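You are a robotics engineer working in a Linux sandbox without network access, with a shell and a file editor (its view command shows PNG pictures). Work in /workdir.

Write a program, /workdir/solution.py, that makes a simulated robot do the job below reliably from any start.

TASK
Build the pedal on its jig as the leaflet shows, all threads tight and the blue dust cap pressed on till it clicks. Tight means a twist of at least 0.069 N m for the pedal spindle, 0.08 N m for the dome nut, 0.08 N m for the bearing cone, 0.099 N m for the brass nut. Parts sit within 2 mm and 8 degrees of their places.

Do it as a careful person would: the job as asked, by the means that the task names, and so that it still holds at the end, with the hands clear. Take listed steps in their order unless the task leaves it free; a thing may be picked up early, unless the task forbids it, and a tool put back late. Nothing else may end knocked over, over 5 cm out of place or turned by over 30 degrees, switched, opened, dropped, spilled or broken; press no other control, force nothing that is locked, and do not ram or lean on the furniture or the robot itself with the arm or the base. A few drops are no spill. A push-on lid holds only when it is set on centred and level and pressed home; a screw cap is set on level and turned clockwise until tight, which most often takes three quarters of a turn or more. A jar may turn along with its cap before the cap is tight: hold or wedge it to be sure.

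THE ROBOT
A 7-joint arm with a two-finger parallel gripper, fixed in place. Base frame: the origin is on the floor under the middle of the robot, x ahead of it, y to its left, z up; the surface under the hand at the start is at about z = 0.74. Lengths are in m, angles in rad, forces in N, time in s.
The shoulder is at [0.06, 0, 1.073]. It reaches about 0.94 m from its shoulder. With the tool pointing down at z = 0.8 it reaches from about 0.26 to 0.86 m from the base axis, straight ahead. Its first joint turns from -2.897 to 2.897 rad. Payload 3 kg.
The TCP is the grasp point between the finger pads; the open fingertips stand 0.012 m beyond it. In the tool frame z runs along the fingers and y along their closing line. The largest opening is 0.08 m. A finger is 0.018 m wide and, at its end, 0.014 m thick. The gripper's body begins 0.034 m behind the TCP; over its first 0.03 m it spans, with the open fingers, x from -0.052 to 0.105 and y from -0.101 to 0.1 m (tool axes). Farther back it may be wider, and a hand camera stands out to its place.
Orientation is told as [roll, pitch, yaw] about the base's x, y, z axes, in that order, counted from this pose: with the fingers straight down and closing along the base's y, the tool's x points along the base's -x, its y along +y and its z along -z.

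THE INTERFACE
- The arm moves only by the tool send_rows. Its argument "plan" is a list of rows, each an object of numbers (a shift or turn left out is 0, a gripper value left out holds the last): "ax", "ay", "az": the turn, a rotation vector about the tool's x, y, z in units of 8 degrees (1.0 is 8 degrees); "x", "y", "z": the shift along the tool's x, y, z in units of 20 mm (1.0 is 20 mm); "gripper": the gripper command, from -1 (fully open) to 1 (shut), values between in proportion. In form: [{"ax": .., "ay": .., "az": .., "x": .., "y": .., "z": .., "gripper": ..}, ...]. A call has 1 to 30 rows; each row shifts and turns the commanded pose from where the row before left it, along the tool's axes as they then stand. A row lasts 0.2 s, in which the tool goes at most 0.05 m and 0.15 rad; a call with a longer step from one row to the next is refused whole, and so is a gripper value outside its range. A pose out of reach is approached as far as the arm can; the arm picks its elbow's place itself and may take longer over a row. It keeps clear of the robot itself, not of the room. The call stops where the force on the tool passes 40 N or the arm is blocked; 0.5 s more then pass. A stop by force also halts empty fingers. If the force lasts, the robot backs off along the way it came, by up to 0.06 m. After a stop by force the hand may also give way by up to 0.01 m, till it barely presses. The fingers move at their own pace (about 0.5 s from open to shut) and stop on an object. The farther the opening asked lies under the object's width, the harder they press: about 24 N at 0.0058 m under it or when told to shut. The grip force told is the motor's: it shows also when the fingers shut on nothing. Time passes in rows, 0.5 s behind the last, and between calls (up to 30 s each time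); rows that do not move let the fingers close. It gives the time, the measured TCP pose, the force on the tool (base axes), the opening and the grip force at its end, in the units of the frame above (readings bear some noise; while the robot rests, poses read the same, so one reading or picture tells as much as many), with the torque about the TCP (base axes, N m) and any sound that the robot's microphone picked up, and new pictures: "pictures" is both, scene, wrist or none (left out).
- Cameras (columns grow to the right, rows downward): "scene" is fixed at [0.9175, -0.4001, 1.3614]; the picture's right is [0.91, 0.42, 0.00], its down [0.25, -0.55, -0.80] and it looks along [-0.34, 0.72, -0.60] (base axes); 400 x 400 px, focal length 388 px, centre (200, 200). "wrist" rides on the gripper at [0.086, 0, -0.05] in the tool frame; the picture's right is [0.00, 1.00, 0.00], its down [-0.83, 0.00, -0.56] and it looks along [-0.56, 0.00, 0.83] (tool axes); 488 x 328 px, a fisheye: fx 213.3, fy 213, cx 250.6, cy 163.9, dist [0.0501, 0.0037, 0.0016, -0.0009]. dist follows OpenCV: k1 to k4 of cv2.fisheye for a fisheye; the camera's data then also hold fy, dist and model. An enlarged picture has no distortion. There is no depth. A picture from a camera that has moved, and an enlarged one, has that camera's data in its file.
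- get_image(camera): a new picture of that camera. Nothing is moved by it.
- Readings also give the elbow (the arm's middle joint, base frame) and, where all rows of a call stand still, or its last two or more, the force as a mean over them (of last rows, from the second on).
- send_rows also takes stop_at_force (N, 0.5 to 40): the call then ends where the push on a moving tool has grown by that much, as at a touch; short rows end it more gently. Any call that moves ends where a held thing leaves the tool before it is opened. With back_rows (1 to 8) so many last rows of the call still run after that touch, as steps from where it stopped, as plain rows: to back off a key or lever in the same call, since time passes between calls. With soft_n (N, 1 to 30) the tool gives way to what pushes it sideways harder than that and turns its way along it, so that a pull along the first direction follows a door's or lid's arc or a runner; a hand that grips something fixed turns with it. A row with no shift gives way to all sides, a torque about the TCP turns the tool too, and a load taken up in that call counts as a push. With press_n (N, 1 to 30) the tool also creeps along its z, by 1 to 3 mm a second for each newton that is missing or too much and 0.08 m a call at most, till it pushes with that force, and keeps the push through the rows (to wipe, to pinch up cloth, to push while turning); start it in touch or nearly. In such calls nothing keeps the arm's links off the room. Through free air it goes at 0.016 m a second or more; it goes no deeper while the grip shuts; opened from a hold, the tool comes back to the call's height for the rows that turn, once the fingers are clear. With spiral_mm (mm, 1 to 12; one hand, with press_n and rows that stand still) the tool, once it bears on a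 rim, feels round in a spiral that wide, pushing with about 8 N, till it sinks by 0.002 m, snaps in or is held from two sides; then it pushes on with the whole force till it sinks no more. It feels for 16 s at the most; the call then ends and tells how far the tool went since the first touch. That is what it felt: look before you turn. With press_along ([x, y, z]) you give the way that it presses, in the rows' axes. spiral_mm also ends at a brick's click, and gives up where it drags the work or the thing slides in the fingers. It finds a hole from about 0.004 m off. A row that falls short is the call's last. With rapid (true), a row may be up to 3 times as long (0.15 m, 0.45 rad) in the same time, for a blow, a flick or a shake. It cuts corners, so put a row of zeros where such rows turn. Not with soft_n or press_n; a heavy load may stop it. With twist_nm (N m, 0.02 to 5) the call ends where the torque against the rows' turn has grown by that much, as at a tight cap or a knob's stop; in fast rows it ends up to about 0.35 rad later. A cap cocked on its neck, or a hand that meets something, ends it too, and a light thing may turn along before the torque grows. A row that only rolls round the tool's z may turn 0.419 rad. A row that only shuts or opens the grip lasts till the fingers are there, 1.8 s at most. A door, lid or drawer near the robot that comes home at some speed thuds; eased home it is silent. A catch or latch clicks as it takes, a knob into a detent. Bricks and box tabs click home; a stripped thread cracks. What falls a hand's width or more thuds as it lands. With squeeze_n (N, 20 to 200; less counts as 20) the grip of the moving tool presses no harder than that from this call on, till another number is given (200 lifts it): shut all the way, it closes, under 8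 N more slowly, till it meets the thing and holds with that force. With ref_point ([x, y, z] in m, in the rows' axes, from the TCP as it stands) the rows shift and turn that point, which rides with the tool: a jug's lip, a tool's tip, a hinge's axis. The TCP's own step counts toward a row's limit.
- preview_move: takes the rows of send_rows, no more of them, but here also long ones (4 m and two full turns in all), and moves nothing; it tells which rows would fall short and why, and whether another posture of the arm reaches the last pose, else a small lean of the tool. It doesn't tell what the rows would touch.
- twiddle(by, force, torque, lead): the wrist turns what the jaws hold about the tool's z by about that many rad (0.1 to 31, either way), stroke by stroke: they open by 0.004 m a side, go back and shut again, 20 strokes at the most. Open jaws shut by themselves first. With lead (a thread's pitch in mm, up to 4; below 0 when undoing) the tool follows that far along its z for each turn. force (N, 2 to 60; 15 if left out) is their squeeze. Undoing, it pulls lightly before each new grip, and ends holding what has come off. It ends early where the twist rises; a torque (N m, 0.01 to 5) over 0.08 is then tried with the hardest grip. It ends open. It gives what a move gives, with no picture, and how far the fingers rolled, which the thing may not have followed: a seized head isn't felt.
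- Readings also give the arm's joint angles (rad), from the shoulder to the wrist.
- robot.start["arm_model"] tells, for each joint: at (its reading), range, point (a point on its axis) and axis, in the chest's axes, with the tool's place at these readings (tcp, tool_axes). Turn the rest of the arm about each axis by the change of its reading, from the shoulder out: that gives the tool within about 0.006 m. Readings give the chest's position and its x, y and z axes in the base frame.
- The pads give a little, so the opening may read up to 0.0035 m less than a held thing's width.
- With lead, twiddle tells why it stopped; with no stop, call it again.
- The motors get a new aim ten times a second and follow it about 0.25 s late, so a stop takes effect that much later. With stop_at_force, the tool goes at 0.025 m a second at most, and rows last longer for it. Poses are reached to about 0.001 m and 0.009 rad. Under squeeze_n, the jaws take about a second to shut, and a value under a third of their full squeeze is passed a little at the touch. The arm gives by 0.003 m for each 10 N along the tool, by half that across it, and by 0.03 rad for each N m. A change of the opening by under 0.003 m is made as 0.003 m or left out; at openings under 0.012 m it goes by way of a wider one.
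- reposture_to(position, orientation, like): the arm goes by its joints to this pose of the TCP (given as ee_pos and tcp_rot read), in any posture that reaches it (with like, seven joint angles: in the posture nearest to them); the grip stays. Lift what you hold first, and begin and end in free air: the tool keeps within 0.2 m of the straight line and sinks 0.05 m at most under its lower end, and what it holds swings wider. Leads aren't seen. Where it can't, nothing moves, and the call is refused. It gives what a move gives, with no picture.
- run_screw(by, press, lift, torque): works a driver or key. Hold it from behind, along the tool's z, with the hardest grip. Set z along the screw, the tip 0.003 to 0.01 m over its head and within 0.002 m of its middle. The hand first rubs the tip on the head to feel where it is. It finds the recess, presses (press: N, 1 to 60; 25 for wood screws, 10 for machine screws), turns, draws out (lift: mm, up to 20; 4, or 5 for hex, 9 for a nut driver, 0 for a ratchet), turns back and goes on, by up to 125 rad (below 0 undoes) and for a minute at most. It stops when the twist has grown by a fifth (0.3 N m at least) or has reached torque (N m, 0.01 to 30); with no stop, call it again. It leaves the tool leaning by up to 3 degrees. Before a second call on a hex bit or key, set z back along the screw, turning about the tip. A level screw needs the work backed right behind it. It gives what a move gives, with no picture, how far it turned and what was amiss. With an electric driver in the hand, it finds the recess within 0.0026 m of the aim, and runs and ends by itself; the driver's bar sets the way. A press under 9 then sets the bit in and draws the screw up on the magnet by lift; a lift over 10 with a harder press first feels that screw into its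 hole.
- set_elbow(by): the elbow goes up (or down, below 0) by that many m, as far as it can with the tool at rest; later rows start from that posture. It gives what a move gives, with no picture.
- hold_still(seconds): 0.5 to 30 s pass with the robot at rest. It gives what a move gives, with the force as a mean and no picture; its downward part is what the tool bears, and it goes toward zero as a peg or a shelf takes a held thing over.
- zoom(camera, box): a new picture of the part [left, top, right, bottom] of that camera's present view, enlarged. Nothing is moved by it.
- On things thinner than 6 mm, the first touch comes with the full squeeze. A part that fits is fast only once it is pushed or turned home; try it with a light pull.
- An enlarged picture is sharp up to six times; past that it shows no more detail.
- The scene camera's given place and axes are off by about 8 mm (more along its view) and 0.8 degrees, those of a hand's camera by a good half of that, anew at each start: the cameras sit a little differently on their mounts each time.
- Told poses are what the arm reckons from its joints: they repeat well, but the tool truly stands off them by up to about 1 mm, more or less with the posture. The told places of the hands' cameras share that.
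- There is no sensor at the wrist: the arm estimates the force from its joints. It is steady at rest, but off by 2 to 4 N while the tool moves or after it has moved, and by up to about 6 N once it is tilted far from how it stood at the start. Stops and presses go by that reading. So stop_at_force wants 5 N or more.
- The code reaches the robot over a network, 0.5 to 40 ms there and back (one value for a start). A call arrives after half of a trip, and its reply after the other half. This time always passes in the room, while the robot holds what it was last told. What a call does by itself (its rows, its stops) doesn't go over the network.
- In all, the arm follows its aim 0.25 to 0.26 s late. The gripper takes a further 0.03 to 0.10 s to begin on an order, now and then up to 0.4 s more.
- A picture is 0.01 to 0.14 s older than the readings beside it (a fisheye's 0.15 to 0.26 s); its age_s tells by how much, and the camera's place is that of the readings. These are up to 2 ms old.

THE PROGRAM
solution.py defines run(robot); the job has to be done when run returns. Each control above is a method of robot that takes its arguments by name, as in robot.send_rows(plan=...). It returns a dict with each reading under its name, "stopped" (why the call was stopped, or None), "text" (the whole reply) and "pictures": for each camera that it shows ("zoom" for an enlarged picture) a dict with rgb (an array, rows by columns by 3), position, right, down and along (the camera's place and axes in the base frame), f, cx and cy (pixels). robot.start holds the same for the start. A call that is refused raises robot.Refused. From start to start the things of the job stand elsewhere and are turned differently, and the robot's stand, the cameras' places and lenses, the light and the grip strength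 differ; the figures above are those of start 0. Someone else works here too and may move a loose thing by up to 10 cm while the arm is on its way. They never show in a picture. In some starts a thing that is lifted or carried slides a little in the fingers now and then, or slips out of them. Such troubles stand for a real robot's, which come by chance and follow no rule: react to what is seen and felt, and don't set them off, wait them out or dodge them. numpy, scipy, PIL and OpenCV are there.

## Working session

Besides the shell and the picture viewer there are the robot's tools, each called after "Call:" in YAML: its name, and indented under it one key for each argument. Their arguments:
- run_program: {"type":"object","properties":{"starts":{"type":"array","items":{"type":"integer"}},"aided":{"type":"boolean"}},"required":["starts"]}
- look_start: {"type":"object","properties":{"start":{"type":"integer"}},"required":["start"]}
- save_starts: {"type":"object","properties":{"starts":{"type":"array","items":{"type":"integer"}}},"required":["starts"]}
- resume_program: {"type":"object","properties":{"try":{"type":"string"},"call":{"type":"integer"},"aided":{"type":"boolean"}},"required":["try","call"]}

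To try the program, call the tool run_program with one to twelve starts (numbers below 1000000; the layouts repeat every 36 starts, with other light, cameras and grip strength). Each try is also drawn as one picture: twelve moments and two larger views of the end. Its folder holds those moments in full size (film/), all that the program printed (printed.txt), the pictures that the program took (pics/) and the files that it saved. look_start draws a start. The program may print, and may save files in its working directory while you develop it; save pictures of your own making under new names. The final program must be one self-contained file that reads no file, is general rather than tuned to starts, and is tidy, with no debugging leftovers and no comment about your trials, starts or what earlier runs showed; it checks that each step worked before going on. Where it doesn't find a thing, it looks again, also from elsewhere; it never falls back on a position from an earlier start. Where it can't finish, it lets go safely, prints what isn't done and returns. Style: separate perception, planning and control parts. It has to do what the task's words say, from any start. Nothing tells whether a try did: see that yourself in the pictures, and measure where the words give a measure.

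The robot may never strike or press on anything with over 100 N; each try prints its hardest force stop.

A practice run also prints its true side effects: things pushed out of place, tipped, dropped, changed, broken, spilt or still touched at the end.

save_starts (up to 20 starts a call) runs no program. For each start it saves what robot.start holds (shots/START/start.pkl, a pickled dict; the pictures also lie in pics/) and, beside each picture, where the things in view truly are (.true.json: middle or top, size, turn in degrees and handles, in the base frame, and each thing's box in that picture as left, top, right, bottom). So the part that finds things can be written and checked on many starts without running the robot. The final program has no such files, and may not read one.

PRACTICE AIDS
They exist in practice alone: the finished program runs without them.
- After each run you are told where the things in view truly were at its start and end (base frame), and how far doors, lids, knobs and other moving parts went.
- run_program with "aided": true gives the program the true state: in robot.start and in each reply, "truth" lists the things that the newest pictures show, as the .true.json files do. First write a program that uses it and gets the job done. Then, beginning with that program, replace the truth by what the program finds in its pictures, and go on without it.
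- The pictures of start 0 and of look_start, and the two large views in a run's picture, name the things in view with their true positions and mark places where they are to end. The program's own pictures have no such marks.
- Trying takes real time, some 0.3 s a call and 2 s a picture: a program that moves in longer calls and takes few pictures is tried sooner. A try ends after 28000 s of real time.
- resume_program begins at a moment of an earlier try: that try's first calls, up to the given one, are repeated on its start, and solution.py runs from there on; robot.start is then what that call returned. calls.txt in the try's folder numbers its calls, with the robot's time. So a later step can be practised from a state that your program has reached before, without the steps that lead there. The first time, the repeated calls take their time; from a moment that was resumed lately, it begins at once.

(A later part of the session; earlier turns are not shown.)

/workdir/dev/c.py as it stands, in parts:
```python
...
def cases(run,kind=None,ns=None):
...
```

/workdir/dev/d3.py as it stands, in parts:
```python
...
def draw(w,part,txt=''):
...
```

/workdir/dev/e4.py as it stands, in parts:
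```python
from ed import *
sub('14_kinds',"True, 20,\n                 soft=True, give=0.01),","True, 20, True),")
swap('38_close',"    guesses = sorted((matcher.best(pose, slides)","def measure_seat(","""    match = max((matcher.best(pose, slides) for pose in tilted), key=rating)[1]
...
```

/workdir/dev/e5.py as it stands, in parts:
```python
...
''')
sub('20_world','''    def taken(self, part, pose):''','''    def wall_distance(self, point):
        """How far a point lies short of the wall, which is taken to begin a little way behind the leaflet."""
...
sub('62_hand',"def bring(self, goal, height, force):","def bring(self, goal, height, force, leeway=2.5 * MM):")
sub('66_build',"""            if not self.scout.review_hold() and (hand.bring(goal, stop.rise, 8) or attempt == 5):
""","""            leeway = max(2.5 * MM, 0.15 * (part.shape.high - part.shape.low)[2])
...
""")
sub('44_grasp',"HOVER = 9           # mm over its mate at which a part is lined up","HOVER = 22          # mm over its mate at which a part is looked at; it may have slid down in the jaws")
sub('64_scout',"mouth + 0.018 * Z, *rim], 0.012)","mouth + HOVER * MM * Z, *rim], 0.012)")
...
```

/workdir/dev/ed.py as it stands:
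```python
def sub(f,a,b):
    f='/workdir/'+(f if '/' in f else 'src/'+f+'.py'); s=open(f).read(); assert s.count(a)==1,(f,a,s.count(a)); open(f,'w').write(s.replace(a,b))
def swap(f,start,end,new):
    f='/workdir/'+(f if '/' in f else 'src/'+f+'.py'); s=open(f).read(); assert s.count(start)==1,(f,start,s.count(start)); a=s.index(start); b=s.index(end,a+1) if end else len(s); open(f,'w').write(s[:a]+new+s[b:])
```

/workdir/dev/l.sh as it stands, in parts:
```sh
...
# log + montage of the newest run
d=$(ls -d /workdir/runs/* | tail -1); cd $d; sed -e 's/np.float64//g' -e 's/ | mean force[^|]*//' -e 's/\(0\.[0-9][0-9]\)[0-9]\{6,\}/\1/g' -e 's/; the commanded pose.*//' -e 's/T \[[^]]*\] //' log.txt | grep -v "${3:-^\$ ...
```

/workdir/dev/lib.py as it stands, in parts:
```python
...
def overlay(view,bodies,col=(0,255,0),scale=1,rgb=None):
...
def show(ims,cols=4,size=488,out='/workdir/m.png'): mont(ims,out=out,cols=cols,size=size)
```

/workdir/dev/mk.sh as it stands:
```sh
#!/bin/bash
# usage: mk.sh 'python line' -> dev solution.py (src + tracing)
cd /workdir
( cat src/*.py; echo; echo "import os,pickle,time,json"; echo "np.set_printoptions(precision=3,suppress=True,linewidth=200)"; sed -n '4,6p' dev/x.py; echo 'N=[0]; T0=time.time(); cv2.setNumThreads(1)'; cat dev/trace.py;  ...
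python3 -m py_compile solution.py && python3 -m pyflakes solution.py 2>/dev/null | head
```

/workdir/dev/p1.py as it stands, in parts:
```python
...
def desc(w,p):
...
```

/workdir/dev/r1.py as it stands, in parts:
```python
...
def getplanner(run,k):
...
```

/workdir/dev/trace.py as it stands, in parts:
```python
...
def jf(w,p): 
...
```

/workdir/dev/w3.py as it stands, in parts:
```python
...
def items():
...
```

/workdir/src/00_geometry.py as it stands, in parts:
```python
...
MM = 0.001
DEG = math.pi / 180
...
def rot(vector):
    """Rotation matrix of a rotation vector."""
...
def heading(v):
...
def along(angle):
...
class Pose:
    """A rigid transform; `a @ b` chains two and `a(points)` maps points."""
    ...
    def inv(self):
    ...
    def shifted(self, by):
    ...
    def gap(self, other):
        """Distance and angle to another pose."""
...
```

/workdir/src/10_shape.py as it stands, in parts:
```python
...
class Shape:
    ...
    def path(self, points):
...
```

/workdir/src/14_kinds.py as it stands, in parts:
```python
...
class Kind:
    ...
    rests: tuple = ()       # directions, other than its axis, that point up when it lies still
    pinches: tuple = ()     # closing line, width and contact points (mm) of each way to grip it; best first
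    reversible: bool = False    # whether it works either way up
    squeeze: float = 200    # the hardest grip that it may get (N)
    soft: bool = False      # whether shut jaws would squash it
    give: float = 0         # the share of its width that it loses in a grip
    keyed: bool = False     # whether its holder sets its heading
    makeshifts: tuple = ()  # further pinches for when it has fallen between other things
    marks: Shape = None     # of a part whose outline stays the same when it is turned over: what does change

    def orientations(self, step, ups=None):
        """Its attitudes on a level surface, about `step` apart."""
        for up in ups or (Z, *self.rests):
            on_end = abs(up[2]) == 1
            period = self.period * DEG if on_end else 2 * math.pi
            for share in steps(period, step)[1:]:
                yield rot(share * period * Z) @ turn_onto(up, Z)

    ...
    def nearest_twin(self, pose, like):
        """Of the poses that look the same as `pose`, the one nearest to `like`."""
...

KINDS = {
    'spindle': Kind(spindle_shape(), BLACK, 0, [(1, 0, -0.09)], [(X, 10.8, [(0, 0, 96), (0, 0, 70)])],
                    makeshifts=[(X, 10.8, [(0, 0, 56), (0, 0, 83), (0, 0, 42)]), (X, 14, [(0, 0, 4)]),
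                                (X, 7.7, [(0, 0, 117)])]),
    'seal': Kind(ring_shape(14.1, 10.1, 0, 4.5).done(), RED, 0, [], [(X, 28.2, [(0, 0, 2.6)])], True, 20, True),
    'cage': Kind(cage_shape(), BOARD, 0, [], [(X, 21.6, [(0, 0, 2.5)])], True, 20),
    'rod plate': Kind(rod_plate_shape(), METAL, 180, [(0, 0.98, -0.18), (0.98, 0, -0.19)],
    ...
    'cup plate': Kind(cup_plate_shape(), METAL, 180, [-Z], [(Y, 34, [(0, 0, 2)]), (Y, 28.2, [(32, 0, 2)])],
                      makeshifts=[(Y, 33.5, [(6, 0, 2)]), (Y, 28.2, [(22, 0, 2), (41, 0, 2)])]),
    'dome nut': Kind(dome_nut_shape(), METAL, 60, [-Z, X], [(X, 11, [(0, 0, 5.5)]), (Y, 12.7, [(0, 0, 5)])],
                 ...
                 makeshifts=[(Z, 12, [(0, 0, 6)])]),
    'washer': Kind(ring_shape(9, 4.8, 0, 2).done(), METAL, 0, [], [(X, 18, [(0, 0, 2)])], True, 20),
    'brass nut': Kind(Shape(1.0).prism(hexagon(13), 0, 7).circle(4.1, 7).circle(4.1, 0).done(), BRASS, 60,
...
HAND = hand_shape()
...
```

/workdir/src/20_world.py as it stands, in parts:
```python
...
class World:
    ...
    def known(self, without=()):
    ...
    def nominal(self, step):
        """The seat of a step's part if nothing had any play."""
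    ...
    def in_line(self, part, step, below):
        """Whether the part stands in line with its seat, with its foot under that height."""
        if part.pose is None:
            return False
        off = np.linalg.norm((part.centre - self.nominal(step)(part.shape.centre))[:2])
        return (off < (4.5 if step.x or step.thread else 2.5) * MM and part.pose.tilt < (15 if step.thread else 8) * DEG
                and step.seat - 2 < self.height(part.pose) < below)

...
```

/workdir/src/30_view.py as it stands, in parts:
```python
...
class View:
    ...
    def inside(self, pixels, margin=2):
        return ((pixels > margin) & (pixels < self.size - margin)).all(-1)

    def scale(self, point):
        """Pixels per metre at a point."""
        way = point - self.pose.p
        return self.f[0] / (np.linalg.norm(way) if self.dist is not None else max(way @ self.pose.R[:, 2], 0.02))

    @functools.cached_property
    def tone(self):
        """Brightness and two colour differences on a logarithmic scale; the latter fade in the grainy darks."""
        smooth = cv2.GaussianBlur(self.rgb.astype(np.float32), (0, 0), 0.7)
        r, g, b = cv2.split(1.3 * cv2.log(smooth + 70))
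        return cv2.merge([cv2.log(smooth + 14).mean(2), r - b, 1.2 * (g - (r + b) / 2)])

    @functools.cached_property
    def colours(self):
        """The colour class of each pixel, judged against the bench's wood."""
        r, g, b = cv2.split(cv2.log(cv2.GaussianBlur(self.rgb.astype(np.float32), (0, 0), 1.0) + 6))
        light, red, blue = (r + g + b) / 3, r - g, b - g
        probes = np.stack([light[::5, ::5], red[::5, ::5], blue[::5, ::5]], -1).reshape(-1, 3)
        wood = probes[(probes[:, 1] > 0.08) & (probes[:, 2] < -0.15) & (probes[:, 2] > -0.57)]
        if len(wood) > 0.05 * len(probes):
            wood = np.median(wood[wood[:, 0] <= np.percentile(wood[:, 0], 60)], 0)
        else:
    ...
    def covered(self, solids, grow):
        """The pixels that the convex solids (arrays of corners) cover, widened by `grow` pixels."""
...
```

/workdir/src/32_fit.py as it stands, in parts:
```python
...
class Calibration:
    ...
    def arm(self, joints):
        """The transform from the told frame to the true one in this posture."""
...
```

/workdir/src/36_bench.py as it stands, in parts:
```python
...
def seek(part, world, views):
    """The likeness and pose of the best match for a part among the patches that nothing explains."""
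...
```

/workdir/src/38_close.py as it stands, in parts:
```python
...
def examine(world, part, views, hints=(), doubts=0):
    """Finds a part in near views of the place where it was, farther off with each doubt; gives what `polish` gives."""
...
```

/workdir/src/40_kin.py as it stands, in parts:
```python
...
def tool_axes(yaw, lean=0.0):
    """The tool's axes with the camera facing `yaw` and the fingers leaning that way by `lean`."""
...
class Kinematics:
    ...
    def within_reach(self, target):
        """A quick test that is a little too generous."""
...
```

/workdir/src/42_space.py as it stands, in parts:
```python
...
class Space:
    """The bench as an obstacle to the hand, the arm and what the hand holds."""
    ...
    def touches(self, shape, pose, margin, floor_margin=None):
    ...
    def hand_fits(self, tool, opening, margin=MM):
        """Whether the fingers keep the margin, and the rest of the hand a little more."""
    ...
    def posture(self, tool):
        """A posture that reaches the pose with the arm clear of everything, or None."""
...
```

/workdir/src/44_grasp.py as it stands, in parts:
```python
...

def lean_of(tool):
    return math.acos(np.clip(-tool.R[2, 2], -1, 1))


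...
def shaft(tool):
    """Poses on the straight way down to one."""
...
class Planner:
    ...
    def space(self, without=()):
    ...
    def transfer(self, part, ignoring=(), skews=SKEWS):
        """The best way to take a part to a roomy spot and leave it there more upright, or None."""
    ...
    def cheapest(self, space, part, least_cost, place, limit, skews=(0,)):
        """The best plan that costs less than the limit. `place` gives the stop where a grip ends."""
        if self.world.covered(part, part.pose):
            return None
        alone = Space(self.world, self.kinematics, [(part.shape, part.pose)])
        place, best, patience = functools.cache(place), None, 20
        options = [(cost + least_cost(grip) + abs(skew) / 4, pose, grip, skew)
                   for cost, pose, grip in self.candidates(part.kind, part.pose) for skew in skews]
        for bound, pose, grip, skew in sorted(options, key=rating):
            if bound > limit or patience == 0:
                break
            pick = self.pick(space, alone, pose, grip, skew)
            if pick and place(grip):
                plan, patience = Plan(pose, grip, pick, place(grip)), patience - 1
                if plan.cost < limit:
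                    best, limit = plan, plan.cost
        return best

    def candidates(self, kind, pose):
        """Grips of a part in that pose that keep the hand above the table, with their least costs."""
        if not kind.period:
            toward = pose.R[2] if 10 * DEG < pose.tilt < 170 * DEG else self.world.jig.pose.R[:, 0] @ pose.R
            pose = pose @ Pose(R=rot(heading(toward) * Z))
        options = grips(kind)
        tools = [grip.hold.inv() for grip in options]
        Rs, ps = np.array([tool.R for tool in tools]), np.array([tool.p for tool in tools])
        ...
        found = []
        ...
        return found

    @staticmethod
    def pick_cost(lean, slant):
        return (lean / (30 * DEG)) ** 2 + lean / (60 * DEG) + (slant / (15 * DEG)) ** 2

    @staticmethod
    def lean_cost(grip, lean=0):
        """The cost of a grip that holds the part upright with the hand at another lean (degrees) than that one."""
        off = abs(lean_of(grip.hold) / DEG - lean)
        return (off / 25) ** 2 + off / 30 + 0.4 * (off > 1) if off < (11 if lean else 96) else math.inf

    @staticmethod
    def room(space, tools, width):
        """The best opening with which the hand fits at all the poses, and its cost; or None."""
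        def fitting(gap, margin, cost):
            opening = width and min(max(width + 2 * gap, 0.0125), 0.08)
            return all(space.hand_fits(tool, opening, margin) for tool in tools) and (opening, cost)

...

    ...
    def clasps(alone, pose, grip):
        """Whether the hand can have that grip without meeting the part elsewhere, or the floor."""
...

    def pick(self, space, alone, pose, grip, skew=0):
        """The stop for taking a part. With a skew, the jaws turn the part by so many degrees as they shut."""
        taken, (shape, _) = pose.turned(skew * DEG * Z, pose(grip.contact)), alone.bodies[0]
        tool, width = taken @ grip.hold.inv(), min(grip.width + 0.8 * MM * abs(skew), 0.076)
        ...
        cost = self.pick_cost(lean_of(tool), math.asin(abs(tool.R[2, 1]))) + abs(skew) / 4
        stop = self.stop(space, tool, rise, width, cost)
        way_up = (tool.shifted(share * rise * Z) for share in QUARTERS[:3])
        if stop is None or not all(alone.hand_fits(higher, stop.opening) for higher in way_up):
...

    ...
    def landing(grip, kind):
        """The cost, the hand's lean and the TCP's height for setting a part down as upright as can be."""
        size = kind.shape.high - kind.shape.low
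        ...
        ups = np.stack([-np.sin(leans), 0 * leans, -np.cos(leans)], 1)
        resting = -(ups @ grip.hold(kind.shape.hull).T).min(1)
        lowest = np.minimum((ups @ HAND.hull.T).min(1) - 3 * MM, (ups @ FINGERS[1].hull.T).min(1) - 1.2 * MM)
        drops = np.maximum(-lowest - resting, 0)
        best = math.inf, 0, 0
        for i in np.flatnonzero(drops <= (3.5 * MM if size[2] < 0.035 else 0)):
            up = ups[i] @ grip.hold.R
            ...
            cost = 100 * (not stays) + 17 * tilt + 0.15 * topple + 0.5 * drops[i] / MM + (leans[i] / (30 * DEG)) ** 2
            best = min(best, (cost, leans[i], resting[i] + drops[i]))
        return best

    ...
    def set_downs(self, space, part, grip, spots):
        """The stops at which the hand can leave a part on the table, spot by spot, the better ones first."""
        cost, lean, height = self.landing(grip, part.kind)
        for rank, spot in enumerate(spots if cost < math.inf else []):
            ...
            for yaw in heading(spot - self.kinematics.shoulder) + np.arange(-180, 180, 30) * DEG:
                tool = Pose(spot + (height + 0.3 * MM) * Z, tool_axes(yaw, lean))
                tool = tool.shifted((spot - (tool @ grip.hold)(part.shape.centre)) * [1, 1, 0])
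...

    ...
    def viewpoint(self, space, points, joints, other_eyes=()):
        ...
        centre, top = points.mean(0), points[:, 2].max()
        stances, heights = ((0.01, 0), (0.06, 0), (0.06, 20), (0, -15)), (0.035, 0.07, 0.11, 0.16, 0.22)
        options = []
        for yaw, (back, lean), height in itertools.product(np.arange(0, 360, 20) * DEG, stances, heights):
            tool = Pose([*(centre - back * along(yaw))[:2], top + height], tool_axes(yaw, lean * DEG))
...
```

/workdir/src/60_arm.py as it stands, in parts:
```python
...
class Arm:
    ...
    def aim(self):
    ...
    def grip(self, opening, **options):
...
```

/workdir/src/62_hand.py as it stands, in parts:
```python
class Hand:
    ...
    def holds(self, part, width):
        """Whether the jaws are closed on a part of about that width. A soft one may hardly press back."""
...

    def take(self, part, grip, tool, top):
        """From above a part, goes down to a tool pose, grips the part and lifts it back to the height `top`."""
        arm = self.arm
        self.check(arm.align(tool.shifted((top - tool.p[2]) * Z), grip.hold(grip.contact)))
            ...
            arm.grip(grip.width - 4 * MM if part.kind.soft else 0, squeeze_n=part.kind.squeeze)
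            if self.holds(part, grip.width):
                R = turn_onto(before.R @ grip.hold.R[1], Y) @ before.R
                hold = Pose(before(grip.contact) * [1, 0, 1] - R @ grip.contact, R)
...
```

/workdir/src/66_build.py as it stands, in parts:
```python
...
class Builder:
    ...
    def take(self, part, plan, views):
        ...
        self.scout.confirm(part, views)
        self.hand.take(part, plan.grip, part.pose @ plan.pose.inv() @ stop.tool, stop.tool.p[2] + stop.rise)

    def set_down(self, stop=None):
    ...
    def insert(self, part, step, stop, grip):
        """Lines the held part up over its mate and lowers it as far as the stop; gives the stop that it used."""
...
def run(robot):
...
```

```bash
cd /workdir; cat dev/d4.py dev/c.py; sed -n 1,75p src/42_space.py; grep -n "def tool_axes" -A6 src/*.py | cut -d- -f3-; grep -n "Hand.take\|Hand,'take'\|'take'" -A8 dev/trace.py | cut -c1-200 | head -30
```

```text
from d3 import *
ims=[]
for a in sys.argv[1:]:
    run,k,n=a.split(':'); run=run.replace('/','_start'); w,pl=getplanner(run,int(k)); c=next(cases(run,ns=[int(n)])); w=c['w']; pl.world=w; part=c['part']; part.pose=c['out']
    t=time.time(); p=pl.transfer(part); print(a,part.name,'covered',w.covered(part,part.pose),desc(w,p),'%.0fs'%(time.time()-t)); ims.append(draw(w,part,a))
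    if not p:
        t=time.time(); o=pl.obstacle(part); print('   obstacle',o and o.name,'%.0fs'%(time.time()-t))
        t=time.time(); r=pl.drag(part); print('   drag',r and ('c%.1f'%r.cost,jf(w,r.tool),jf(w,r.onward[-1])),'%.0fs'%(time.time()-t),flush=True)
from mont import mont; mont(ims,cols=5,size=300)
import sys; sys.path.insert(0,'/workdir/dev')
from lib import *
_t=open('/workdir/dev/trace.py').read()
exec(_t[:_t.index('ST=')]); exec(_t[_t.index('def ov('):_t.index('def pk(')]); exec(_t[_t.index('def unpk'):_t.index('LAST=99')])
def cases(run,kind=None,ns=None):
    with open(f'/workdir/runs/{run}/cases.pkl','rb') as f:
        while True:
            try: c=pickle.load(f)
            except Exception: return
            if (kind is None or c['kind']==kind) and (ns is None or c['n'] in ns):
                w=restore(World(),c['world']); d={k:unpk(v) for k,v in c.items() if k!='world'}; d['w']=w
                if 'part' in d: d['part']=w.parts[d['part']]
                if 'step' in d: d['step']=STEPS[d['step']]
                yield d
def runs(pre): return sorted(x.split('/')[-1] for x in _g.glob(f'/workdir/runs/{pre}*'))
import glob as _g


REARMOST = -0.55    # the second joint's angle beyond which the elbow is behind the robot's stand


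def strain(joints):
    """The cost of a posture that leans back, is fully stretched, tightly folded, rolled far or locked in the wrist."""
    excess = np.maximum(np.abs(joints[[1, 3, 4, 6]] - [1.0, 1.8, 0, -0.785]) - [1.3, 0.95, 1.6, 2.6], 0).sum()
    return 3 * (excess + abs(math.sin(joints[4])) * max(0, 1 - abs(joints[5]) / 0.35))


def slowly(poses):
    """Poses a short step apart that lead from the first of the given ones through the others."""
    return [pose for a, b in zip(poses, poses[1:]) for pose in between(a, b, 0.01, 0.13)]


def descent(top, goal):
    """Poses that lead down to the goal, slowly over the last stretch."""
    near = goal.toward(top, min(1, 0.05 / max(top.gap(goal)[0], MM)))
    return between(top, near, 0.03, 0.13) + slowly([near, goal])


class Space:
    """The bench as an obstacle to the hand, the arm and what the hand holds."""

    def __init__(self, world, kinematics, bodies):
        self.world, self.kinematics = world, kinematics
        self.bodies = bodies
        self.ceiling = world.level + 0.45
        cloud = np.vstack([np.zeros((0, 3))] + [pose(shape.skin) for shape, pose in bodies])
        cloud[np.abs(cloud[:, 2] - world.level - DECK) < MM, 2] -= 1.5 * MM    # the floor has a margin of its own
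        self.cloud = cloud[np.argsort(cloud[:, 2])]
        self.heights = self.cloud[:, 2].copy()

    def touches(self, shape, pose, margin, floor_margin=None):
        corners = pose(shape.hull)
        low, high = corners.min(0) - margin, corners.max(0) + margin
        if low[2] < self.world.level + 0.015:
            if (corners[:, 2] - self.world.floor(corners)).min() < (margin if floor_margin is None else floor_margin):
                return True
        near = self.cloud[slice(*np.searchsorted(self.heights, [low[2], high[2]]))]
        near = near[(near[:, 0] > low[0]) & (near[:, 0] < high[0])]
        near = (near[(near[:, 1] > low[1]) & (near[:, 1] < high[1])] - pose.p) @ pose.R
        near = near[((near > shape.low - margin) & (near < shape.high + margin)).all(1)]
        return len(near) > 0 and shape.distance(near).min() < margin

    def hand_fits(self, tool, opening, margin=MM):
        """Whether the fingers keep the margin, and the rest of the hand a little more."""
        floor_margin = margin if margin > 4 * MM else min(0.55 * margin, 0.9 * MM)
        return not (any(self.touches(FINGERS[side], tool @ Pose(side * opening / 2 * Y), margin, floor_margin)
                        for side in FINGERS) or self.touches(HAND, tool, margin + 1.5 * MM))

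    def arm_fits(self, joints, rearmost=REARMOST):
        """Whether the arm clears the things on the bench and the wall, and does not lean back too far."""
        if joints[1] < rearmost:
            return False
        for a, b, radius in self.kinematics.limbs(joints):
            if min(self.world.wall_distance(a), self.world.wall_distance(b)) < radius:
                return False
            lowest = min(a[2], b[2]) - radius
            near = self.cloud[np.searchsorted(self.heights, lowest):] - a
            share = np.clip(near @ (b - a) / ((b - a) @ (b - a)), 0, 1)
            if lowest < self.world.level or (np.linalg.norm(near - np.outer(share, b - a), axis=1) < radius).any():
                return False
        return True

    def posture(self, tool):
        """A posture that reaches the pose with the arm clear of everything, or None."""
        joints = self.kinematics.posture(tool)
        return joints if joints is not None and self.arm_fits(joints) else None

    def passable(self, tool, openings, load, margin):
        """`load` is the shape and the hold of what the hand carries, or None. It gets room to slide down."""
        sags = (0, min(1.2 * margin, 0.014)) if load else ()
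        return (all(self.hand_fits(tool, opening, margin) for opening in openings)
src/40_kin.py:10:def tool_axes(yaw, lean=0.0):
    """The tool's axes with the camera facing `yaw` and the fingers leaning that way by `lean`."""
    return rot(yaw * Z) @ rot(-lean * Y) @ DOWN


def facing(tool):
    """The heading in which the hand's camera looks."""
95:@wrapf(Hand,'take')
96-def _(old,s,part,grip,*a):
97-    old(s,part,grip,*a); tlog(' took o%.1f/%.1f F%.0f'%(s.arm.opening*1e3,grip.width*1e3,s.arm.squeeze),'off',np.round((s.grip.hold(grip.contact)-grip.hold(grip.contact))*1e3,1))
98-@wrapf(Hand,'lower')
99-def _(old,s,z,*a):
100-    r=old(s,z,*a)
101-    if r>1.2*MM: tlog(' lower short %.1f'%(r*1e3),ST['F'],np.round(s.arm.joints,2))
102-    return r
103-@wrapf(Hand,'release')
```

```bash
cd /workdir/dev && cat > e.py <<'EOF'
from ed import *
sub('44_grasp',"""        if self.world.covered(part, part.pose):
            return None
        alone = Space(self.world, self.kinematics, [(part.shape, part.pose)])
        place, best""","""        escapes = self.escapes(space, part) if self.world.covered(part, part.pose) else [()]
        alone = Space(self.world, self.kinematics, [(part.shape, part.pose)])
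        place, best""")
sub('44_grasp',"pick = self.pick(space, alone, pose, grip, skew)","pick = self.pick(space, alone, pose, grip, skew, escapes)")
sub('44_grasp',"""    def candidates(self, kind, pose):
""","""    @staticmethod
    def escapes(space, part):
        \"\"\"The ways, as lists of shifts, along which a part can be drawn out from under others; shortest first.\"\"\"
        found, heights = [], np.arange(10, 170, 8) * MM
        for angle in np.arange(0, 360, 10) * DEG:
            way = [6 * MM * Z]
            while len(way) < 20 and not space.touches(part.shape, part.pose.shifted(way[-1]), -0.5 * MM):
                if not any(space.touches(part.shape, part.pose.shifted(way[-1] + z * Z), 4 * MM) for z in heights):
                    found.append(way)
                    break
                way.append(way[-1] + 4 * MM * along(angle))
        return sorted(found, key=len)

    def candidates(self, kind, pose):
""")
sub('44_grasp',"""    def pick(self, space, alone, pose, grip, skew=0):
        \"\"\"The stop for taking a part. With a skew, the jaws turn the part by so many degrees as they shut.\"\"\"
""","""    def pick(self, space, alone, pose, grip, skew=0, escapes=((),)):
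        \"\"\"The stop for taking a part and drawing it along one of the escapes.

        With a skew, the jaws turn the part by so many degrees as they shut.
        \"\"\"
""")
sub('44_grasp',"""        stop = self.stop(space, tool, rise, width, cost)
        way_up""","""        ways = ([tool.shifted(shift) for shift in escape] for escape in escapes)
        free = (way for way in ways if not way or self.room(space, shaft(tool) + shaft(way[-1]), width))
        stop = next(filter(None, (self.stop(space, tool, rise, width, cost, way) for way in free)), None)
        way_up""")
sub('62_hand',"""    def take(self, part, grip, tool, top):
        \"\"\"From above a part, goes down to a tool pose, grips the part and lifts it back to the height `top`.\"\"\"
""","""    def take(self, part, grip, tool, top, escape):
        \"\"\"Goes down to a tool pose, grips a part, draws it along the shifts in `escape` and lifts it to `top`.\"\"\"
""")
sub('62_hand',"""            if self.holds(part, grip.width):
                R =""","""            way_out = [arm.aim.shifted(shift) for shift in escape]
            if self.holds(part, grip.width) and not arm.run(way_out, stop_at_force=8):
                R =""")
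sub('66_build',"""        self.hand.take(part, plan.grip, part.pose @ plan.pose.inv() @ stop.tool, stop.tool.p[2] + stop.rise)
""","""        tool, escape = part.pose @ plan.pose.inv() @ stop.tool, [pose.p - stop.tool.p for pose in stop.onward]
        self.hand.take(part, plan.grip, tool, stop.tool.p[2] + stop.rise, escape)
""")
# leaning attitudes
sub('14_kinds',"""    marks: Shape = None ""","""    props: tuple = ()       # directions that point up when it has fallen against something
    marks: Shape = None """)
sub('14_kinds',"""        \"\"\"Its attitudes on a level surface, about `step` apart.\"\"\"
        for up in ups or (Z, *self.rests):""","""        \"\"\"Its attitudes on a level surface, about `step` apart.\"\"\"
        for up in ups or (Z, *self.rests, *self.props):""")
sub('14_kinds',"""KINDS = {
""","""RING_PROPS = ((0.6, 0, 0.8), (0.92, 0, 0.39))
KINDS = {
""")
sub('14_kinds',"""[(X, 28.2, [(0, 0, 2.6)])], True, 20, True),""","""[(X, 28.2, [(0, 0, 2.6)])], True, 20, True,
                 props=(*RING_PROPS, X)),""")
sub('14_kinds',"""[(0, 0, 2.5)])], True, 20),""","""[(0, 0, 2.5)])], True, 20, props=RING_PROPS),""")
sub('14_kinds',"""[(X, 18, [(0, 0, 2)])], True, 20),""","""[(X, 18, [(0, 0, 2)])], True, 20, props=RING_PROPS),""")
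sub('14_kinds',"""(Y, 28.2, [(22, 0, 2), (41, 0, 2)])]),""","""(Y, 28.2, [(22, 0, 2), (41, 0, 2)]),
                                  (Z, 5.8, [(0, 10, 2.9)]), (Z, 2.5, [(26, 9, 1.25), (-26, 9, 1.25)])],
                      props=[(0, y, side * z) for y, z in ((0.5, 0.87), (0.87, 0.5)) for side in (1, -1)] + [Y]),""")
swap('44_grasp',"""        \"\"\"The cost, the hand's lean and the TCP's height for setting""","""        resting = -(ups""","""        \"\"\"The cost, the tool's axes and the TCP's height for setting a part down as upright as can be.\"\"\"
        size = kind.shape.high - kind.shape.low
        flat = size[2] < 0.1 * size[0]
        leans, axes = stances(70 if flat else 55, 22 if flat and abs(grip.hold.R[1, 2]) > 0.9 else 0)
        ups = axes[:, 2]
""")
sub('44_grasp',"best = math.inf, 0, 0\n","best = math.inf, None, 0\n")
sub('44_grasp',"best = min(best, (cost, leans[i], resting[i] + drops[i]))","best = min(best, (cost, axes[i], resting[i] + drops[i]), key=rating)")
sub('44_grasp',"cost, lean, height = self.landing","cost, axes, height = self.landing")
sub('44_grasp',"Pose(spot + (height + 0.3 * MM) * Z, tool_axes(yaw, lean))","Pose(spot + (height + 0.3 * MM) * Z, rot(yaw * Z) @ axes)")
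sub('44_grasp',"""def lean_of(tool):
""","""@functools.cache
def stances(most, slant):
    \"\"\"Leans of the hand up to `most` degrees, and its axes at each with the closing line at a slant either way.\"\"\"
    angles = np.array(list(itertools.product(range(-most, most + 1, 5), {slant, -slant}))) * DEG
    return angles[:, 0], np.array([tool_axes(0, lean) @ rot(side * X) for lean, side in angles])


def lean_of(tool):
""")
sub('44_grasp',"""        stances, heights = ((0.01, 0)""","""        offsets, heights = ((0.01, 0)""")
sub('44_grasp',"DEG, stances, heights)","DEG, offsets, heights)")
# yaw check
sub('20_world',"""        off = np.linalg.norm((part.centre - self.nominal(step)(part.shape.centre))[:2])
        return (off < (4.5 if step.x or step.thread else 2.5) * MM and part.pose.tilt < (15 if step.thread else 8) * DEG
""","""        nominal = self.nominal(step)
        off = np.linalg.norm((part.centre - nominal(part.shape.centre))[:2])
        turn = part.kind.nearest_twin(part.pose, nominal).gap(nominal)[1] if part.kind.marks else part.pose.tilt
        return (off < (4.5 if step.x or step.thread else 2.5) * MM and turn < (15 if step.thread else 8) * DEG
""")
sub('20_world',"turn = part.kind.nearest_twin(part.pose, nominal).gap(nominal)[1] if part.kind.marks else part.pose.tilt","turn = part.pose.gap(nominal)[1] if part.kind.period == 360 else part.pose.tilt")
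EOF
python3 e.py; grep -n "def turn_onto" -A8 ../src/00_geometry.py; cat lib.py | head -20 | cut -c1-200; OMP_NUM_THREADS=1 python3 d4.py 044/267:7:55; python3 - <<'EOF'
from c import *
for c in cases('044_start264',ns=range(100,116)): print(c['kind'],c['n'],[k for k in c])
EOF
```

```text
44:def turn_onto(a, b):
45-    """The shortest rotation that takes direction a to direction b."""
46-    a, b = unit(a), unit(b)
47-    axis = np.cross(a, b)
48-    if np.linalg.norm(axis) < 1e-9:
49-        axis = np.cross(a, X if abs(a[0]) < 0.9 else Y)
50-    return rot(unit(axis) * math.atan2(np.linalg.norm(np.cross(a, b)), a @ b))
51-
52-
import glob as _g, sys as _s, pickle, json, time
_s.path.insert(0,'/workdir/dev')
for _f in sorted(_g.glob(__import__('os').environ.get('SRC','/workdir/src')+'/*.py')):
    exec(compile(open(_f).read(),_f,'exec'),globals())
np.set_printoptions(precision=3,suppress=True,linewidth=200)
from mont import mont
def overlay(view,bodies,col=(0,255,0),scale=1,rgb=None):
    im=(view.rgb if rgb is None else rgb).copy()
    if scale!=1: im=cv2.resize(im,None,fx=scale,fy=scale,interpolation=cv2.INTER_CUBIC)
    for sh,pose in bodies:
        P,T=visible_contour(view,sh,pose)
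        uv=view.project(pose(P))*scale
        for u,v in uv: cv2.circle(im,(int(round((u-.5)*16)),int(round((v-.5)*16))),10,col,-1,cv2.LINE_AA,4)
    return im
def show(ims,cols=4,size=488,out='/workdir/m.png'): mont(ims,out=out,cols=cols,size=size)
044/267:7:55 reflector covered True NONE 19s
   obstacle None 16s
   drag ('c17.9', '(72.5 -35.2 28.6 y-165.0 t150.0)', '(96.6 -41.7 28.6 y-165.0 t150.0)') 16s
survey 100 ['kind', 'n', 'views', 'w']
examine 101 ['kind', 'n', 'part', 'views', 'out', 'w']
examine 102 ['kind', 'n', 'part', 'views', 'out', 'w']
examine 103 ['kind', 'n', 'part', 'views', 'out', 'w']
line 104 ['kind', 'n', 'part', 'step', 'views', 'expected', 'out', 'w']
line 105 ['kind', 'n', 'part', 'step', 'views', 'expected', 'out', 'w']
survey 106 ['kind', 'n', 'views', 'w']
survey 107 ['kind', 'n', 'views', 'w']
examine 108 ['kind', 'n', 'part', 'views', 'out', 'w']
examine 109 ['kind', 'n', 'part', 'views', 'out', 'w']
examine 110 ['kind', 'n', 'part', 'views', 'out', 'w']
line 111 ['kind', 'n', 'part', 'step', 'views', 'expected', 'out', 'w']
line 112 ['kind', 'n', 'part', 'step', 'views', 'expected', 'out', 'w']
survey 113 ['kind', 'n', 'views', 'w']
survey 114 ['kind', 'n', 'views', 'w']
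examine 115 ['kind', 'n', 'part', 'views', 'out', 'w']
```

```bash
cd /workdir/dev && cat > d5.py <<'EOF'
from d3 import *
run='044_start267'; w,pl=getplanner(run,7); c=next(cases(run,ns=[55])); w=c['w']; pl.world=w; part=c['part']; part.pose=c['out']
sp=pl.space([part]); es=pl.escapes(sp,part); print([(round((heading(e[-1])-w.jig.pose.yaw)/DEG),len(e)) for e in es])
alone=Space(w,pl.kinematics,[(part.shape,part.pose)])
cs=pl.candidates(part.kind,part.pose); print(len(cs))
ok=[(round(c,1),g.contact*1e3,g.width,jf(w,p@g.hold.inv())) for c,p,g in cs if pl.pick(sp,alone,p,g)]
print(len(ok),ok[:5])
for k in (100,106,107):
    c=next(cases('044_start264',ns=[k])); w=c['w']; part=next(p for p in w.parts if p.name=='cup plate'); t=time.time(); s,p=seek(part,w,c['views']); print(k,s,p and jf(w,p),time.time()-t)
    if k==106: best=p
w,pl=getplanner('044_start264',9)
for k in (108,109,110):
    c=next(cases('044_start264',ns=[k])); w=c['w']; part=c['part']; part.pose=best; t=time.time(); s,p,f=examine(w,part,c['views']); print(k,s,jf(w,p),f,time.time()-t)
pl.world=w; part.pose=p; t=time.time(); print(desc(w,pl.transfer(part)),time.time()-t)
show([overlay(v,[(part.shape,p)]) for v in c['views']],3,400)
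EOF
OMP_NUM_THREADS=1 python3 d5.py
```

```text
[(-55, 9), (-45, 9), (-35, 9), (-25, 9), (-15, 9), (-5, 9), (5, 9), (15, 9), (25, 9)]
5812
0 []
100 0.40450554534357097 (-118.1 -63.3 26.5 y27.1 t89.8) 29.34599733352661
106 0.3746736262548032 (-118.7 -62.8 24.5 y27.0 t88.8) 9.972953796386719
107 0.4586082520680692 (-117.9 -63.1 26.3 y27.2 t90.1) 6.659521102905273
108 0.6811612980652199 (-118.3 -64.2 27.5 y27.2 t90.1) False 1.1639289855957031
109 0.512125328355666 (-116.0 -65.6 26.8 y-152.9 t90.1) False 2.029383897781372
110 0.6748867715455046 (-117.3 -63.4 26.8 y27.1 t89.9) False 2.8805251121520996
c22.5 (g12.0 p0.2 s10.3) w6 pad[0. 4.] pick f27 l-1 o16 > f147 l0 z16.9 t68 o16 5.574527025222778
```

View /workdir/m.png

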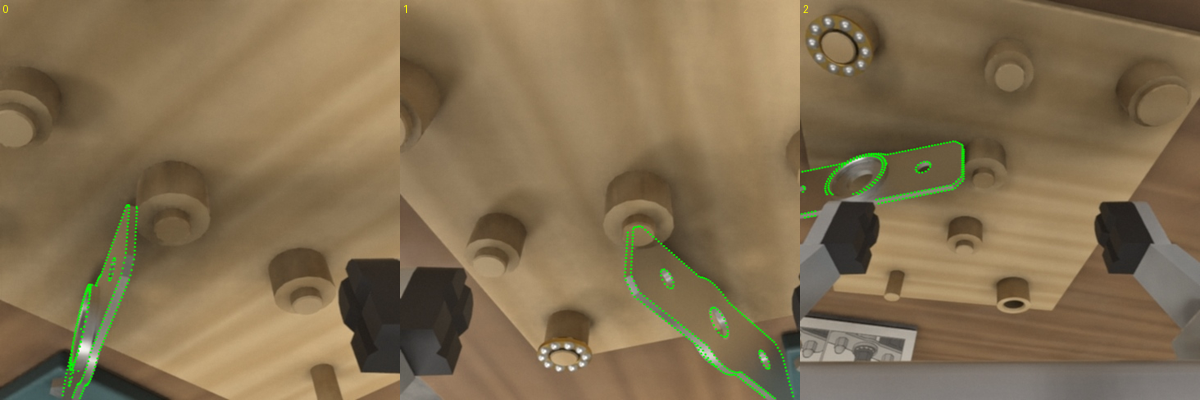

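```bash
cd /workdir/dev && cat > d5.py <<'EOF'
from d3 import *
import collections
run='044_start267'; w,pl=getplanner(run,7); c=next(cases(run,ns=[55])); w=c['w']; pl.world=w; part=c['part']; part.pose=c['out']
sp=pl.space([part])
alone=Space(w,pl.kinematics,[(part.shape,part.pose)])
cs=pl.candidates(part.kind,part.pose); n=collections.Counter()
for c_,p,g in cs:
    tool=p@g.hold.inv(); q=w.jig.pose.inv()(p(g.contact))*1e3
    if q[0]<55: continue
    if not pl.clasps(alone,p,g): n[tuple(g.contact*1e3),'clasp']+=1; continue
    hit=[t.name+('H' if Space(w,pl.kinematics,[(t.shape,t.pose)]).touches(HAND,tool,2.3*MM) else 'F') for t in w.known([part]) if not Space(w,pl.kinematics,[(t.shape,t.pose)]).hand_fits(tool,g.width+3.6*MM,.8*MM)] if not sp.hand_fits(tool,g.width+3.6*MM,.8*MM) else ['free', pl.room(sp,shaft(tool),g.width) is not None, pl.kinematics.within_reach(tool), sp.posture(tool) is not None]
    n[tuple(g.contact*1e3),tuple(hit[:4])]+=1
for k,v in n.items(): print(str(k).replace('np.float64',''),v)
show([draw(w,part,''),overlay(c['views'][0],[(part.shape,part.pose)])],2,400)
EOF
OMP_NUM_THREADS=1 python3 d5.py
```

```text
(((0.0), (0.0), (55.0)), 'clasp') 187
(((0.0), (0.0), (55.0)), ('jigF', 'leafletF', 'boardF', 'boardH')) 1
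(((0.0), (0.0), (55.0)), ('jigF', 'boardH', 'washerH', 'blockH')) 1
(((0.0), (0.0), (55.0)), ('boardH', 'blockH')) 1
(((0.0), (0.0), (55.0)), ('jigF', 'leafletF', 'boardF', 'boardF')) 15
(((0.0), (0.0), (55.0)), ('jigH', 'leafletF', 'boardF', 'boardF')) 3
(((0.0), (0.0), (55.0)), ('jigH', 'rod plateH', 'blockH')) 5
(((0.0), (0.0), (55.0)), ('jigH', 'boardF', 'sealH', 'barrelH')) 1
(((0.0), (0.0), (55.0)), ('jigH', 'barrelH', 'spindleH', 'rod plateH')) 10
(((0.0), (0.0), (55.0)), ('jigH', 'sealH', 'cageH', 'barrelH')) 44
(((0.0), (0.0), (55.0)), ('jigH', 'boardF', 'sealH', 'cageH')) 10
(((0.0), (0.0), (42.0)), 'clasp') 226
(((0.0), (0.0), (42.0)), ('jigF', 'boardH', 'blockH')) 5
(((0.0), (0.0), (42.0)), ('jigH', 'leafletH', 'boardH', 'boardH')) 2
(((0.0), (0.0), (42.0)), ('jigF', 'boardH', 'washerH', 'blockH')) 1
(((0.0), (0.0), (42.0)), ('jigF', 'boardH', 'rod plateH', 'blockH')) 7
(((0.0), (0.0), (42.0)), ('jigF', 'rod plateH', 'blockH')) 3
(((0.0), (0.0), (42.0)), ('jigF', 'leafletF', 'boardF', 'boardF')) 4
(((0.0), (0.0), (42.0)), ('jigH', 'rod plateH', 'blockH')) 12
(((0.0), (0.0), (42.0)), ('jigH', 'leafletF', 'boardF', 'boardF')) 4
(((0.0), (0.0), (42.0)), ('jigH', 'barrelH', 'spindleH', 'rod plateH')) 11
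(((1.9), (0.0), (46.0)), 'clasp') 365
(((1.9), (0.0), (46.0)), ('jigF', 'boardH', 'reflectorH', 'blockH')) 3
(((1.9), (0.0), (46.0)), ('jigH', 'leafletH', 'boardH', 'boardH')) 2
(((1.9), (0.0), (46.0)), ('jigF', 'boardH', 'rod plateH', 'reflectorH')) 15
(((1.9), (0.0), (46.0)), ('jigF', 'boardH', 'rod plateH', 'blockH')) 11
(((1.9), (0.0), (46.0)), ('jigF', 'rod plateH', 'blockH')) 17
(((1.9), (0.0), (46.0)), ('jigF', 'boardF', 'rod plateH', 'reflectorH')) 1
(((1.9), (0.0), (46.0)), ('jigF', 'barrelH', 'spindleH', 'rod plateH')) 51
(((1.9), (0.0), (46.0)), ('jigF', 'boardF', 'barrelH', 'rod plateH')) 1
(((1.9), (0.0), (46.0)), ('jigF', 'boardF', 'rod plateH', 'blockH')) 3
(((1.9), (0.0), (46.0)), ('jigF', 'boardF', 'barrelH', 'spindleH')) 4
(((1.9), (0.0), (46.0)), ('jigF', 'leafletF', 'boardF', 'boardF')) 6
(((1.9), (0.0), (46.0)), ('jigF', 'boardH', 'blockH')) 11
(((1.9), (0.0), (46.0)), ('jigF', 'boardH', 'washerH', 'blockH')) 2
(((1.9), (0.0), (46.0)), ('jigF', 'leafletF', 'boardF', 'boardH')) 1
(((1.9), (0.0), (46.0)), ('jigF', 'blockH')) 1
(((1.9), (0.0), (46.0)), ('jigH', 'rod plateH', 'blockH')) 16
(((1.9), (0.0), (46.0)), ('jigH', 'barrelH', 'spindleH', 'rod plateH')) 23
(((1.9), (0.0), (46.0)), ('jigH', 'barrelH', 'rod plateH', 'blockH')) 5
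(((1.9), (0.0), (46.0)), ('jigH', 'leafletF', 'boardF', 'boardF')) 4
(((1.9), (0.0), (46.0)), ('jigH', 'cageH', 'barrelH', 'spindleH')) 3
(((1.9), (0.0), (46.0)), ('jigH', 'sealH', 'cageH', 'barrelH')) 37
(((1.9), (0.0), (35.0)), 'clasp') 478
(((1.9), (0.0), (35.0)), ('jigF', 'boardH', 'rod plateH', 'reflectorH')) 1
(((1.9), (0.0), (35.0)), ('jigF', 'boardH', 'rod plateH', 'blockH')) 4
(((1.9), (0.0), (35.0)), ('jigF', 'boardH', 'barrelH', 'rod plateH')) 1
(((1.9), (0.0), (35.0)), ('jigF', 'barrelH', 'spindleH', 'rod plateH')) 16
(((1.9), (0.0), (35.0)), ('jigF', 'boardH', 'blockH')) 3
(((1.9), (0.0), (35.0)), ('jigH', 'boardH', 'rod plateH', 'blockH')) 1
(((1.9), (0.0), (35.0)), ('jigH', 'barrelH', 'spindleH', 'rod plateH')) 31
(((1.9), (0.0), (35.0)), ('jigH', 'rod plateH', 'blockH')) 15
(((1.9), (0.0), (35.0)), ('jigH', 'leafletF', 'boardF', 'boardF')) 8
(((1.9), (0.0), (35.0)), ('jigF', 'rod plateH', 'blockH')) 2
(((1.9), (0.0), (35.0)), ('jigH', 'barrelH', 'rod plateH', 'blockH')) 3
(((1.9), (0.0), (35.0)), ('jigH', 'cageH', 'barrelH', 'spindleH')) 4
(((1.9), (0.0), (35.0)), ('jigH', 'sealH', 'cageH', 'barrelH')) 13
(((1.9), (0.0), (55.0)), 'clasp') 349
(((1.9), (0.0), (55.0)), ('boardH', 'reflectorH', 'blockH')) 3
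(((1.9), (0.0), (55.0)), ('jigF', 'boardH', 'reflectorH', 'blockH')) 1
(((1.9), (0.0), (55.0)), ('reflectorH', 'blockH')) 3
(((1.9), (0.0), (55.0)), ('jigF', 'boardF', 'rod plateH', 'reflectorH')) 2
(((1.9), (0.0), (55.0)), ('rod plateH', 'reflectorH', 'blockH')) 3
(((1.9), (0.0), (55.0)), ('jigF', 'leafletF', 'boardF', 'boardF')) 19
(((1.9), (0.0), (55.0)), ('rod plateH', 'blockH')) 4
(((1.9), (0.0), (55.0)), ('barrelH', 'spindleH', 'rod plateH', 'blockH')) 18
(((1.9), (0.0), (55.0)), ('jigF', 'leafletF', 'boardF', 'boardH')) 4
(((1.9), (0.0), (55.0)), ('boardH', 'blockH')) 2
(((1.9), (0.0), (55.0)), ('blockH',)) 5
(((1.9), (0.0), (55.0)), ('jigF', 'blockH')) 1
(((1.9), (0.0), (55.0)), ('jigF', 'barrelH', 'spindleH', 'rod plateH')) 5
(((1.9), (0.0), (55.0)), ('jigF', 'rod plateH', 'blockH')) 3
(((1.9), (0.0), (55.0)), ('jigH', 'leafletF', 'boardF', 'boardF')) 7
(((1.9), (0.0), (55.0)), ('jigH', 'rod plateH', 'blockH')) 13
(((1.9), (0.0), (55.0)), ('jigH', 'barrelH', 'spindleH', 'rod plateH')) 22
(((1.9), (0.0), (55.0)), ('jigH', 'cageH', 'barrelH', 'spindleH')) 1
(((1.9), (0.0), (55.0)), ('jigH', 'barrelH', 'rod plateH', 'blockH')) 1
(((1.9), (0.0), (55.0)), ('jigH', 'sealH', 'cageH', 'barrelH')) 70
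(((1.9), (0.0), (55.0)), ('jigH', 'sealH', 'barrelH', 'spindleH')) 8
(((1.9), (0.0), (55.0)), ('jigH', 'boardF', 'sealH', 'cageH')) 23
(((0.0), (0.0), (55.0)), ('jigH', 'boardF', 'barrelH', 'spindleH')) 2
(((0.0), (0.0), (55.0)), ('jigH', 'sealH', 'barrelH', 'spindleH')) 3
(((0.0), (0.0), (55.0)), ('sealH', 'cageH', 'barrelH', 'spindleH')) 1
(((0.0), (0.0), (55.0)), ('barrelH', 'spindleH', 'rod plateH', 'blockH')) 5
(((0.0), (0.0), (55.0)), ('jigF', 'boardF', 'barrelH', 'spindleH')) 2
(((0.0), (0.0), (55.0)), ('boardF', 'barrelH', 'spindleH', 'rod plateH')) 1
(((0.0), (0.0), (55.0)), ('boardF', 'rod plateH', 'blockH')) 1
(((0.0), (0.0), (55.0)), ('rod plateH', 'blockH')) 2
(((0.0), (0.0), (55.0)), ('jigF', 'boardH', 'rod plateH', 'reflectorH')) 1
(((0.0), (0.0), (55.0)), ('boardF', 'rod plateH', 'reflectorH', 'blockH')) 1
(((0.0), (0.0), (55.0)), ('rod plateH', 'reflectorH', 'blockH')) 2
(((0.0), (0.0), (55.0)), ('jigH', 'leafletH', 'boardH', 'boardH')) 2
(((0.0), (0.0), (55.0)), ('boardH', 'reflectorH', 'blockH')) 3
(((0.0), (0.0), (55.0)), ('reflectorH', 'blockH')) 2
(((0.0), (0.0), (42.0)), ('jigF', 'barrelH', 'spindleH', 'rod plateH')) 23
(((0.0), (0.0), (42.0)), ('jigF', 'boardH', 'barrelH', 'spindleH')) 1
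(((0.0), (0.0), (42.0)), ('jigF', 'boardH', 'rod plateH', 'reflectorH')) 4
(((1.9), (0.0), (35.0)), ('jigF', 'leafletF', 'boardF', 'boardH')) 1
(((1.9), (0.0), (55.0)), ('jigH', 'leafletH', 'boardH', 'boardH')) 2
(((1.9), (0.0), (55.0)), ('jigH', 'boardF', 'sealH', 'barrelH')) 2
(((1.9), (0.0), (55.0)), ('jigH', 'boardF', 'barrelH', 'spindleH')) 1
(((1.9), (0.0), (55.0)), ('jigF', 'boardF', 'barrelH', 'spindleH')) 5
(((1.9), (0.0), (55.0)), ('jigF', 'boardH', 'washerH', 'blockH')) 2
(((1.9), (0.0), (55.0)), ('jigF', 'boardF', 'rod plateH', 'blockH')) 2
(((1.9), (0.0), (55.0)), ('boardF', 'rod plateH', 'blockH')) 1
(((1.9), (0.0), (55.0)), ('boardF', 'rod plateH', 'reflectorH', 'blockH')) 2
(((1.9), (0.0), (55.0)), ('boardH', 'rod plateH', 'reflectorH', 'blockH')) 2
(((1.9), (0.0), (55.0)), ('boardF', 'reflectorH', 'blockH')) 1
```

View /workdir/m.png

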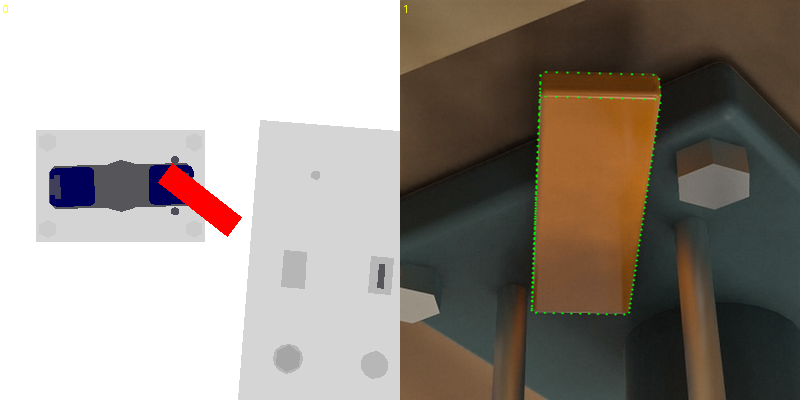

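```bash
cd /workdir/dev && python3 - <<'EOF'
import ed
src=open('e.py').read(); src=src[:src.index('# leaning attitudes')].replace('from ed import *','')
calls=[]; exec(src,{'sub':lambda f,a,b: calls.append((f,a,b))})
for f,a,b in calls[::-1]: ed.sub(f,b,a)
EOF
grep -n "escape" ../src/*.py; python3 - <<'EOF'
import sys; sys.path.insert(0,'/workdir/dev')
from ed import *
sub('14_kinds',"# directions that point up when it has fallen against something","# directions that point up when it has fallen onto its edge or against something")
EOF
cat p2.py; ls ../runs/044_start254/*survey*; OMP_NUM_THREADS=1 timeout 500 python3 p2.py 044/254:1; cd ..; grep -n "DROPS" -B1 -A10 dev/trace.py | cut -c1-200
```

```text
from r1 import *
for a in sys.argv[1:]:
    run,n=a.split(':'); run=run.replace('/','_start'); w,pl=getplanner(run,0); c=next(cases(run,ns=[int(n)])); w=c['w']; pl.world=w; pad=c['part']; pad.pose=c['out']
    for p in w.strays():
        if p.name=='dome nut' and not pl.transfer(p,w.loose()):
            t=time.time(); r=pl.sweep(p,pad); print(a,np.round(w.jig.pose.inv()(p.centre)*1e3),desc(w,r),r and np.round((r.place.onward[-1].p-r.place.tool.p)@w.jig.pose.R*1e3),'%.0fs'%(time.time()-t),flush=True)
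../runs/044_start254/o001_survey.jpg
142-    w.built=[w.parts[i] for i in d['built']]; return w
143:LAST=99; RESUME=None; DROPS={}
144-@wrapf(Hand,'travel')
145-def _(old,s,*a):
146:    todo=DROPS.get(int(os.getcwd().split('start')[-1]),[]); k=len(s.world.built)
147-    ST['drop']=bool(s.part and k in todo and s.part.name==STEPS[k].part)
148-    if ST['drop']: ST['n']=todo.pop(k)
149-    return old(s,*a)
150-@wrapf(Arm,'run')
151-def _(old,s,poses,openings=(),**k):
152-    if not (ST.get('drop') and len(poses)>3): return old(s,poses,openings,**k)
153-    ST['drop']=False; n=min(ST['n'],len(poses)-1)
154-    old(s,(poses+poses[-1:]*3)[:n+3],[(n,min(s.opening+.012,.08))]); s.grip(0); tlog('INDUCED DROP',jf(ST['b'].world,s.pose))
155-    return 'the held thing left the tool'
156-@wrapf(G,'run')Traceback (most recent call last):
  File "/workdir/dev/p2.py", line 3, in <module>
    run,n=a.split(':'); run=run.replace('/','_start'); w,pl=getplanner(run,0); c=next(cases(run,ns=[int(n)])); w=c['w']; pl.world=w; pad=c['part']; pad.pose=c['out']
                                                                                                                                         ~^^^^^^^^
KeyError: 'part'
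```

```bash
cd /workdir && sed -i 's/pl.transfer(p,w.loose())/pl.transfer(p,w.loose(),())/' dev/p2.py && sed -n 78,90p dev/trace.py | cut -c1-200; dev/mk.sh ''
```

```text
    if p is None: return 'NONE'
    g=p.grip; f=lambda t:'f%d l%d'%(wrap(facing(t)-w.jig.pose.yaw)/DEG,np.sign(-t.R[2,0])*round(lean_of(t)/DEG))
    return 'c%.1f w%.0f pad%s pick %s o%.0f > %s z%.0f o%.0f'%(p.cost,g.width*1e3,np.round(g.hold(g.contact)[::2]*1e3).astype(int),f(p.pick.tool),p.pick.opening*1e3,f(p.place.tool),w.height(p.place.to
for _n in('fitting','transfer','sweep'):
    @wrapf(Planner,_n)
    def _(old,s,part,*a,_n=_n,**k):
        t=time.process_time(); r=old(s,part,*a,**k)
        if s is ST['b'].planner: tlog(' plan',_n,part.name,pdesc(s.world,r),'%.1fs'%(time.process_time()-t))
        return r
@wrapf(Planner,'drag')
def _(old,s,part):
    t=time.process_time(); r=old(s,part); tlog(' plan drag',part.name,r and ('c%.1f'%r.cost,jf(s.world,r.tool),jf(s.world,r.onward[-1])),'%.1fs'%(time.process_time()-t)); return r
@wrapf(Planner,'awkward')
```

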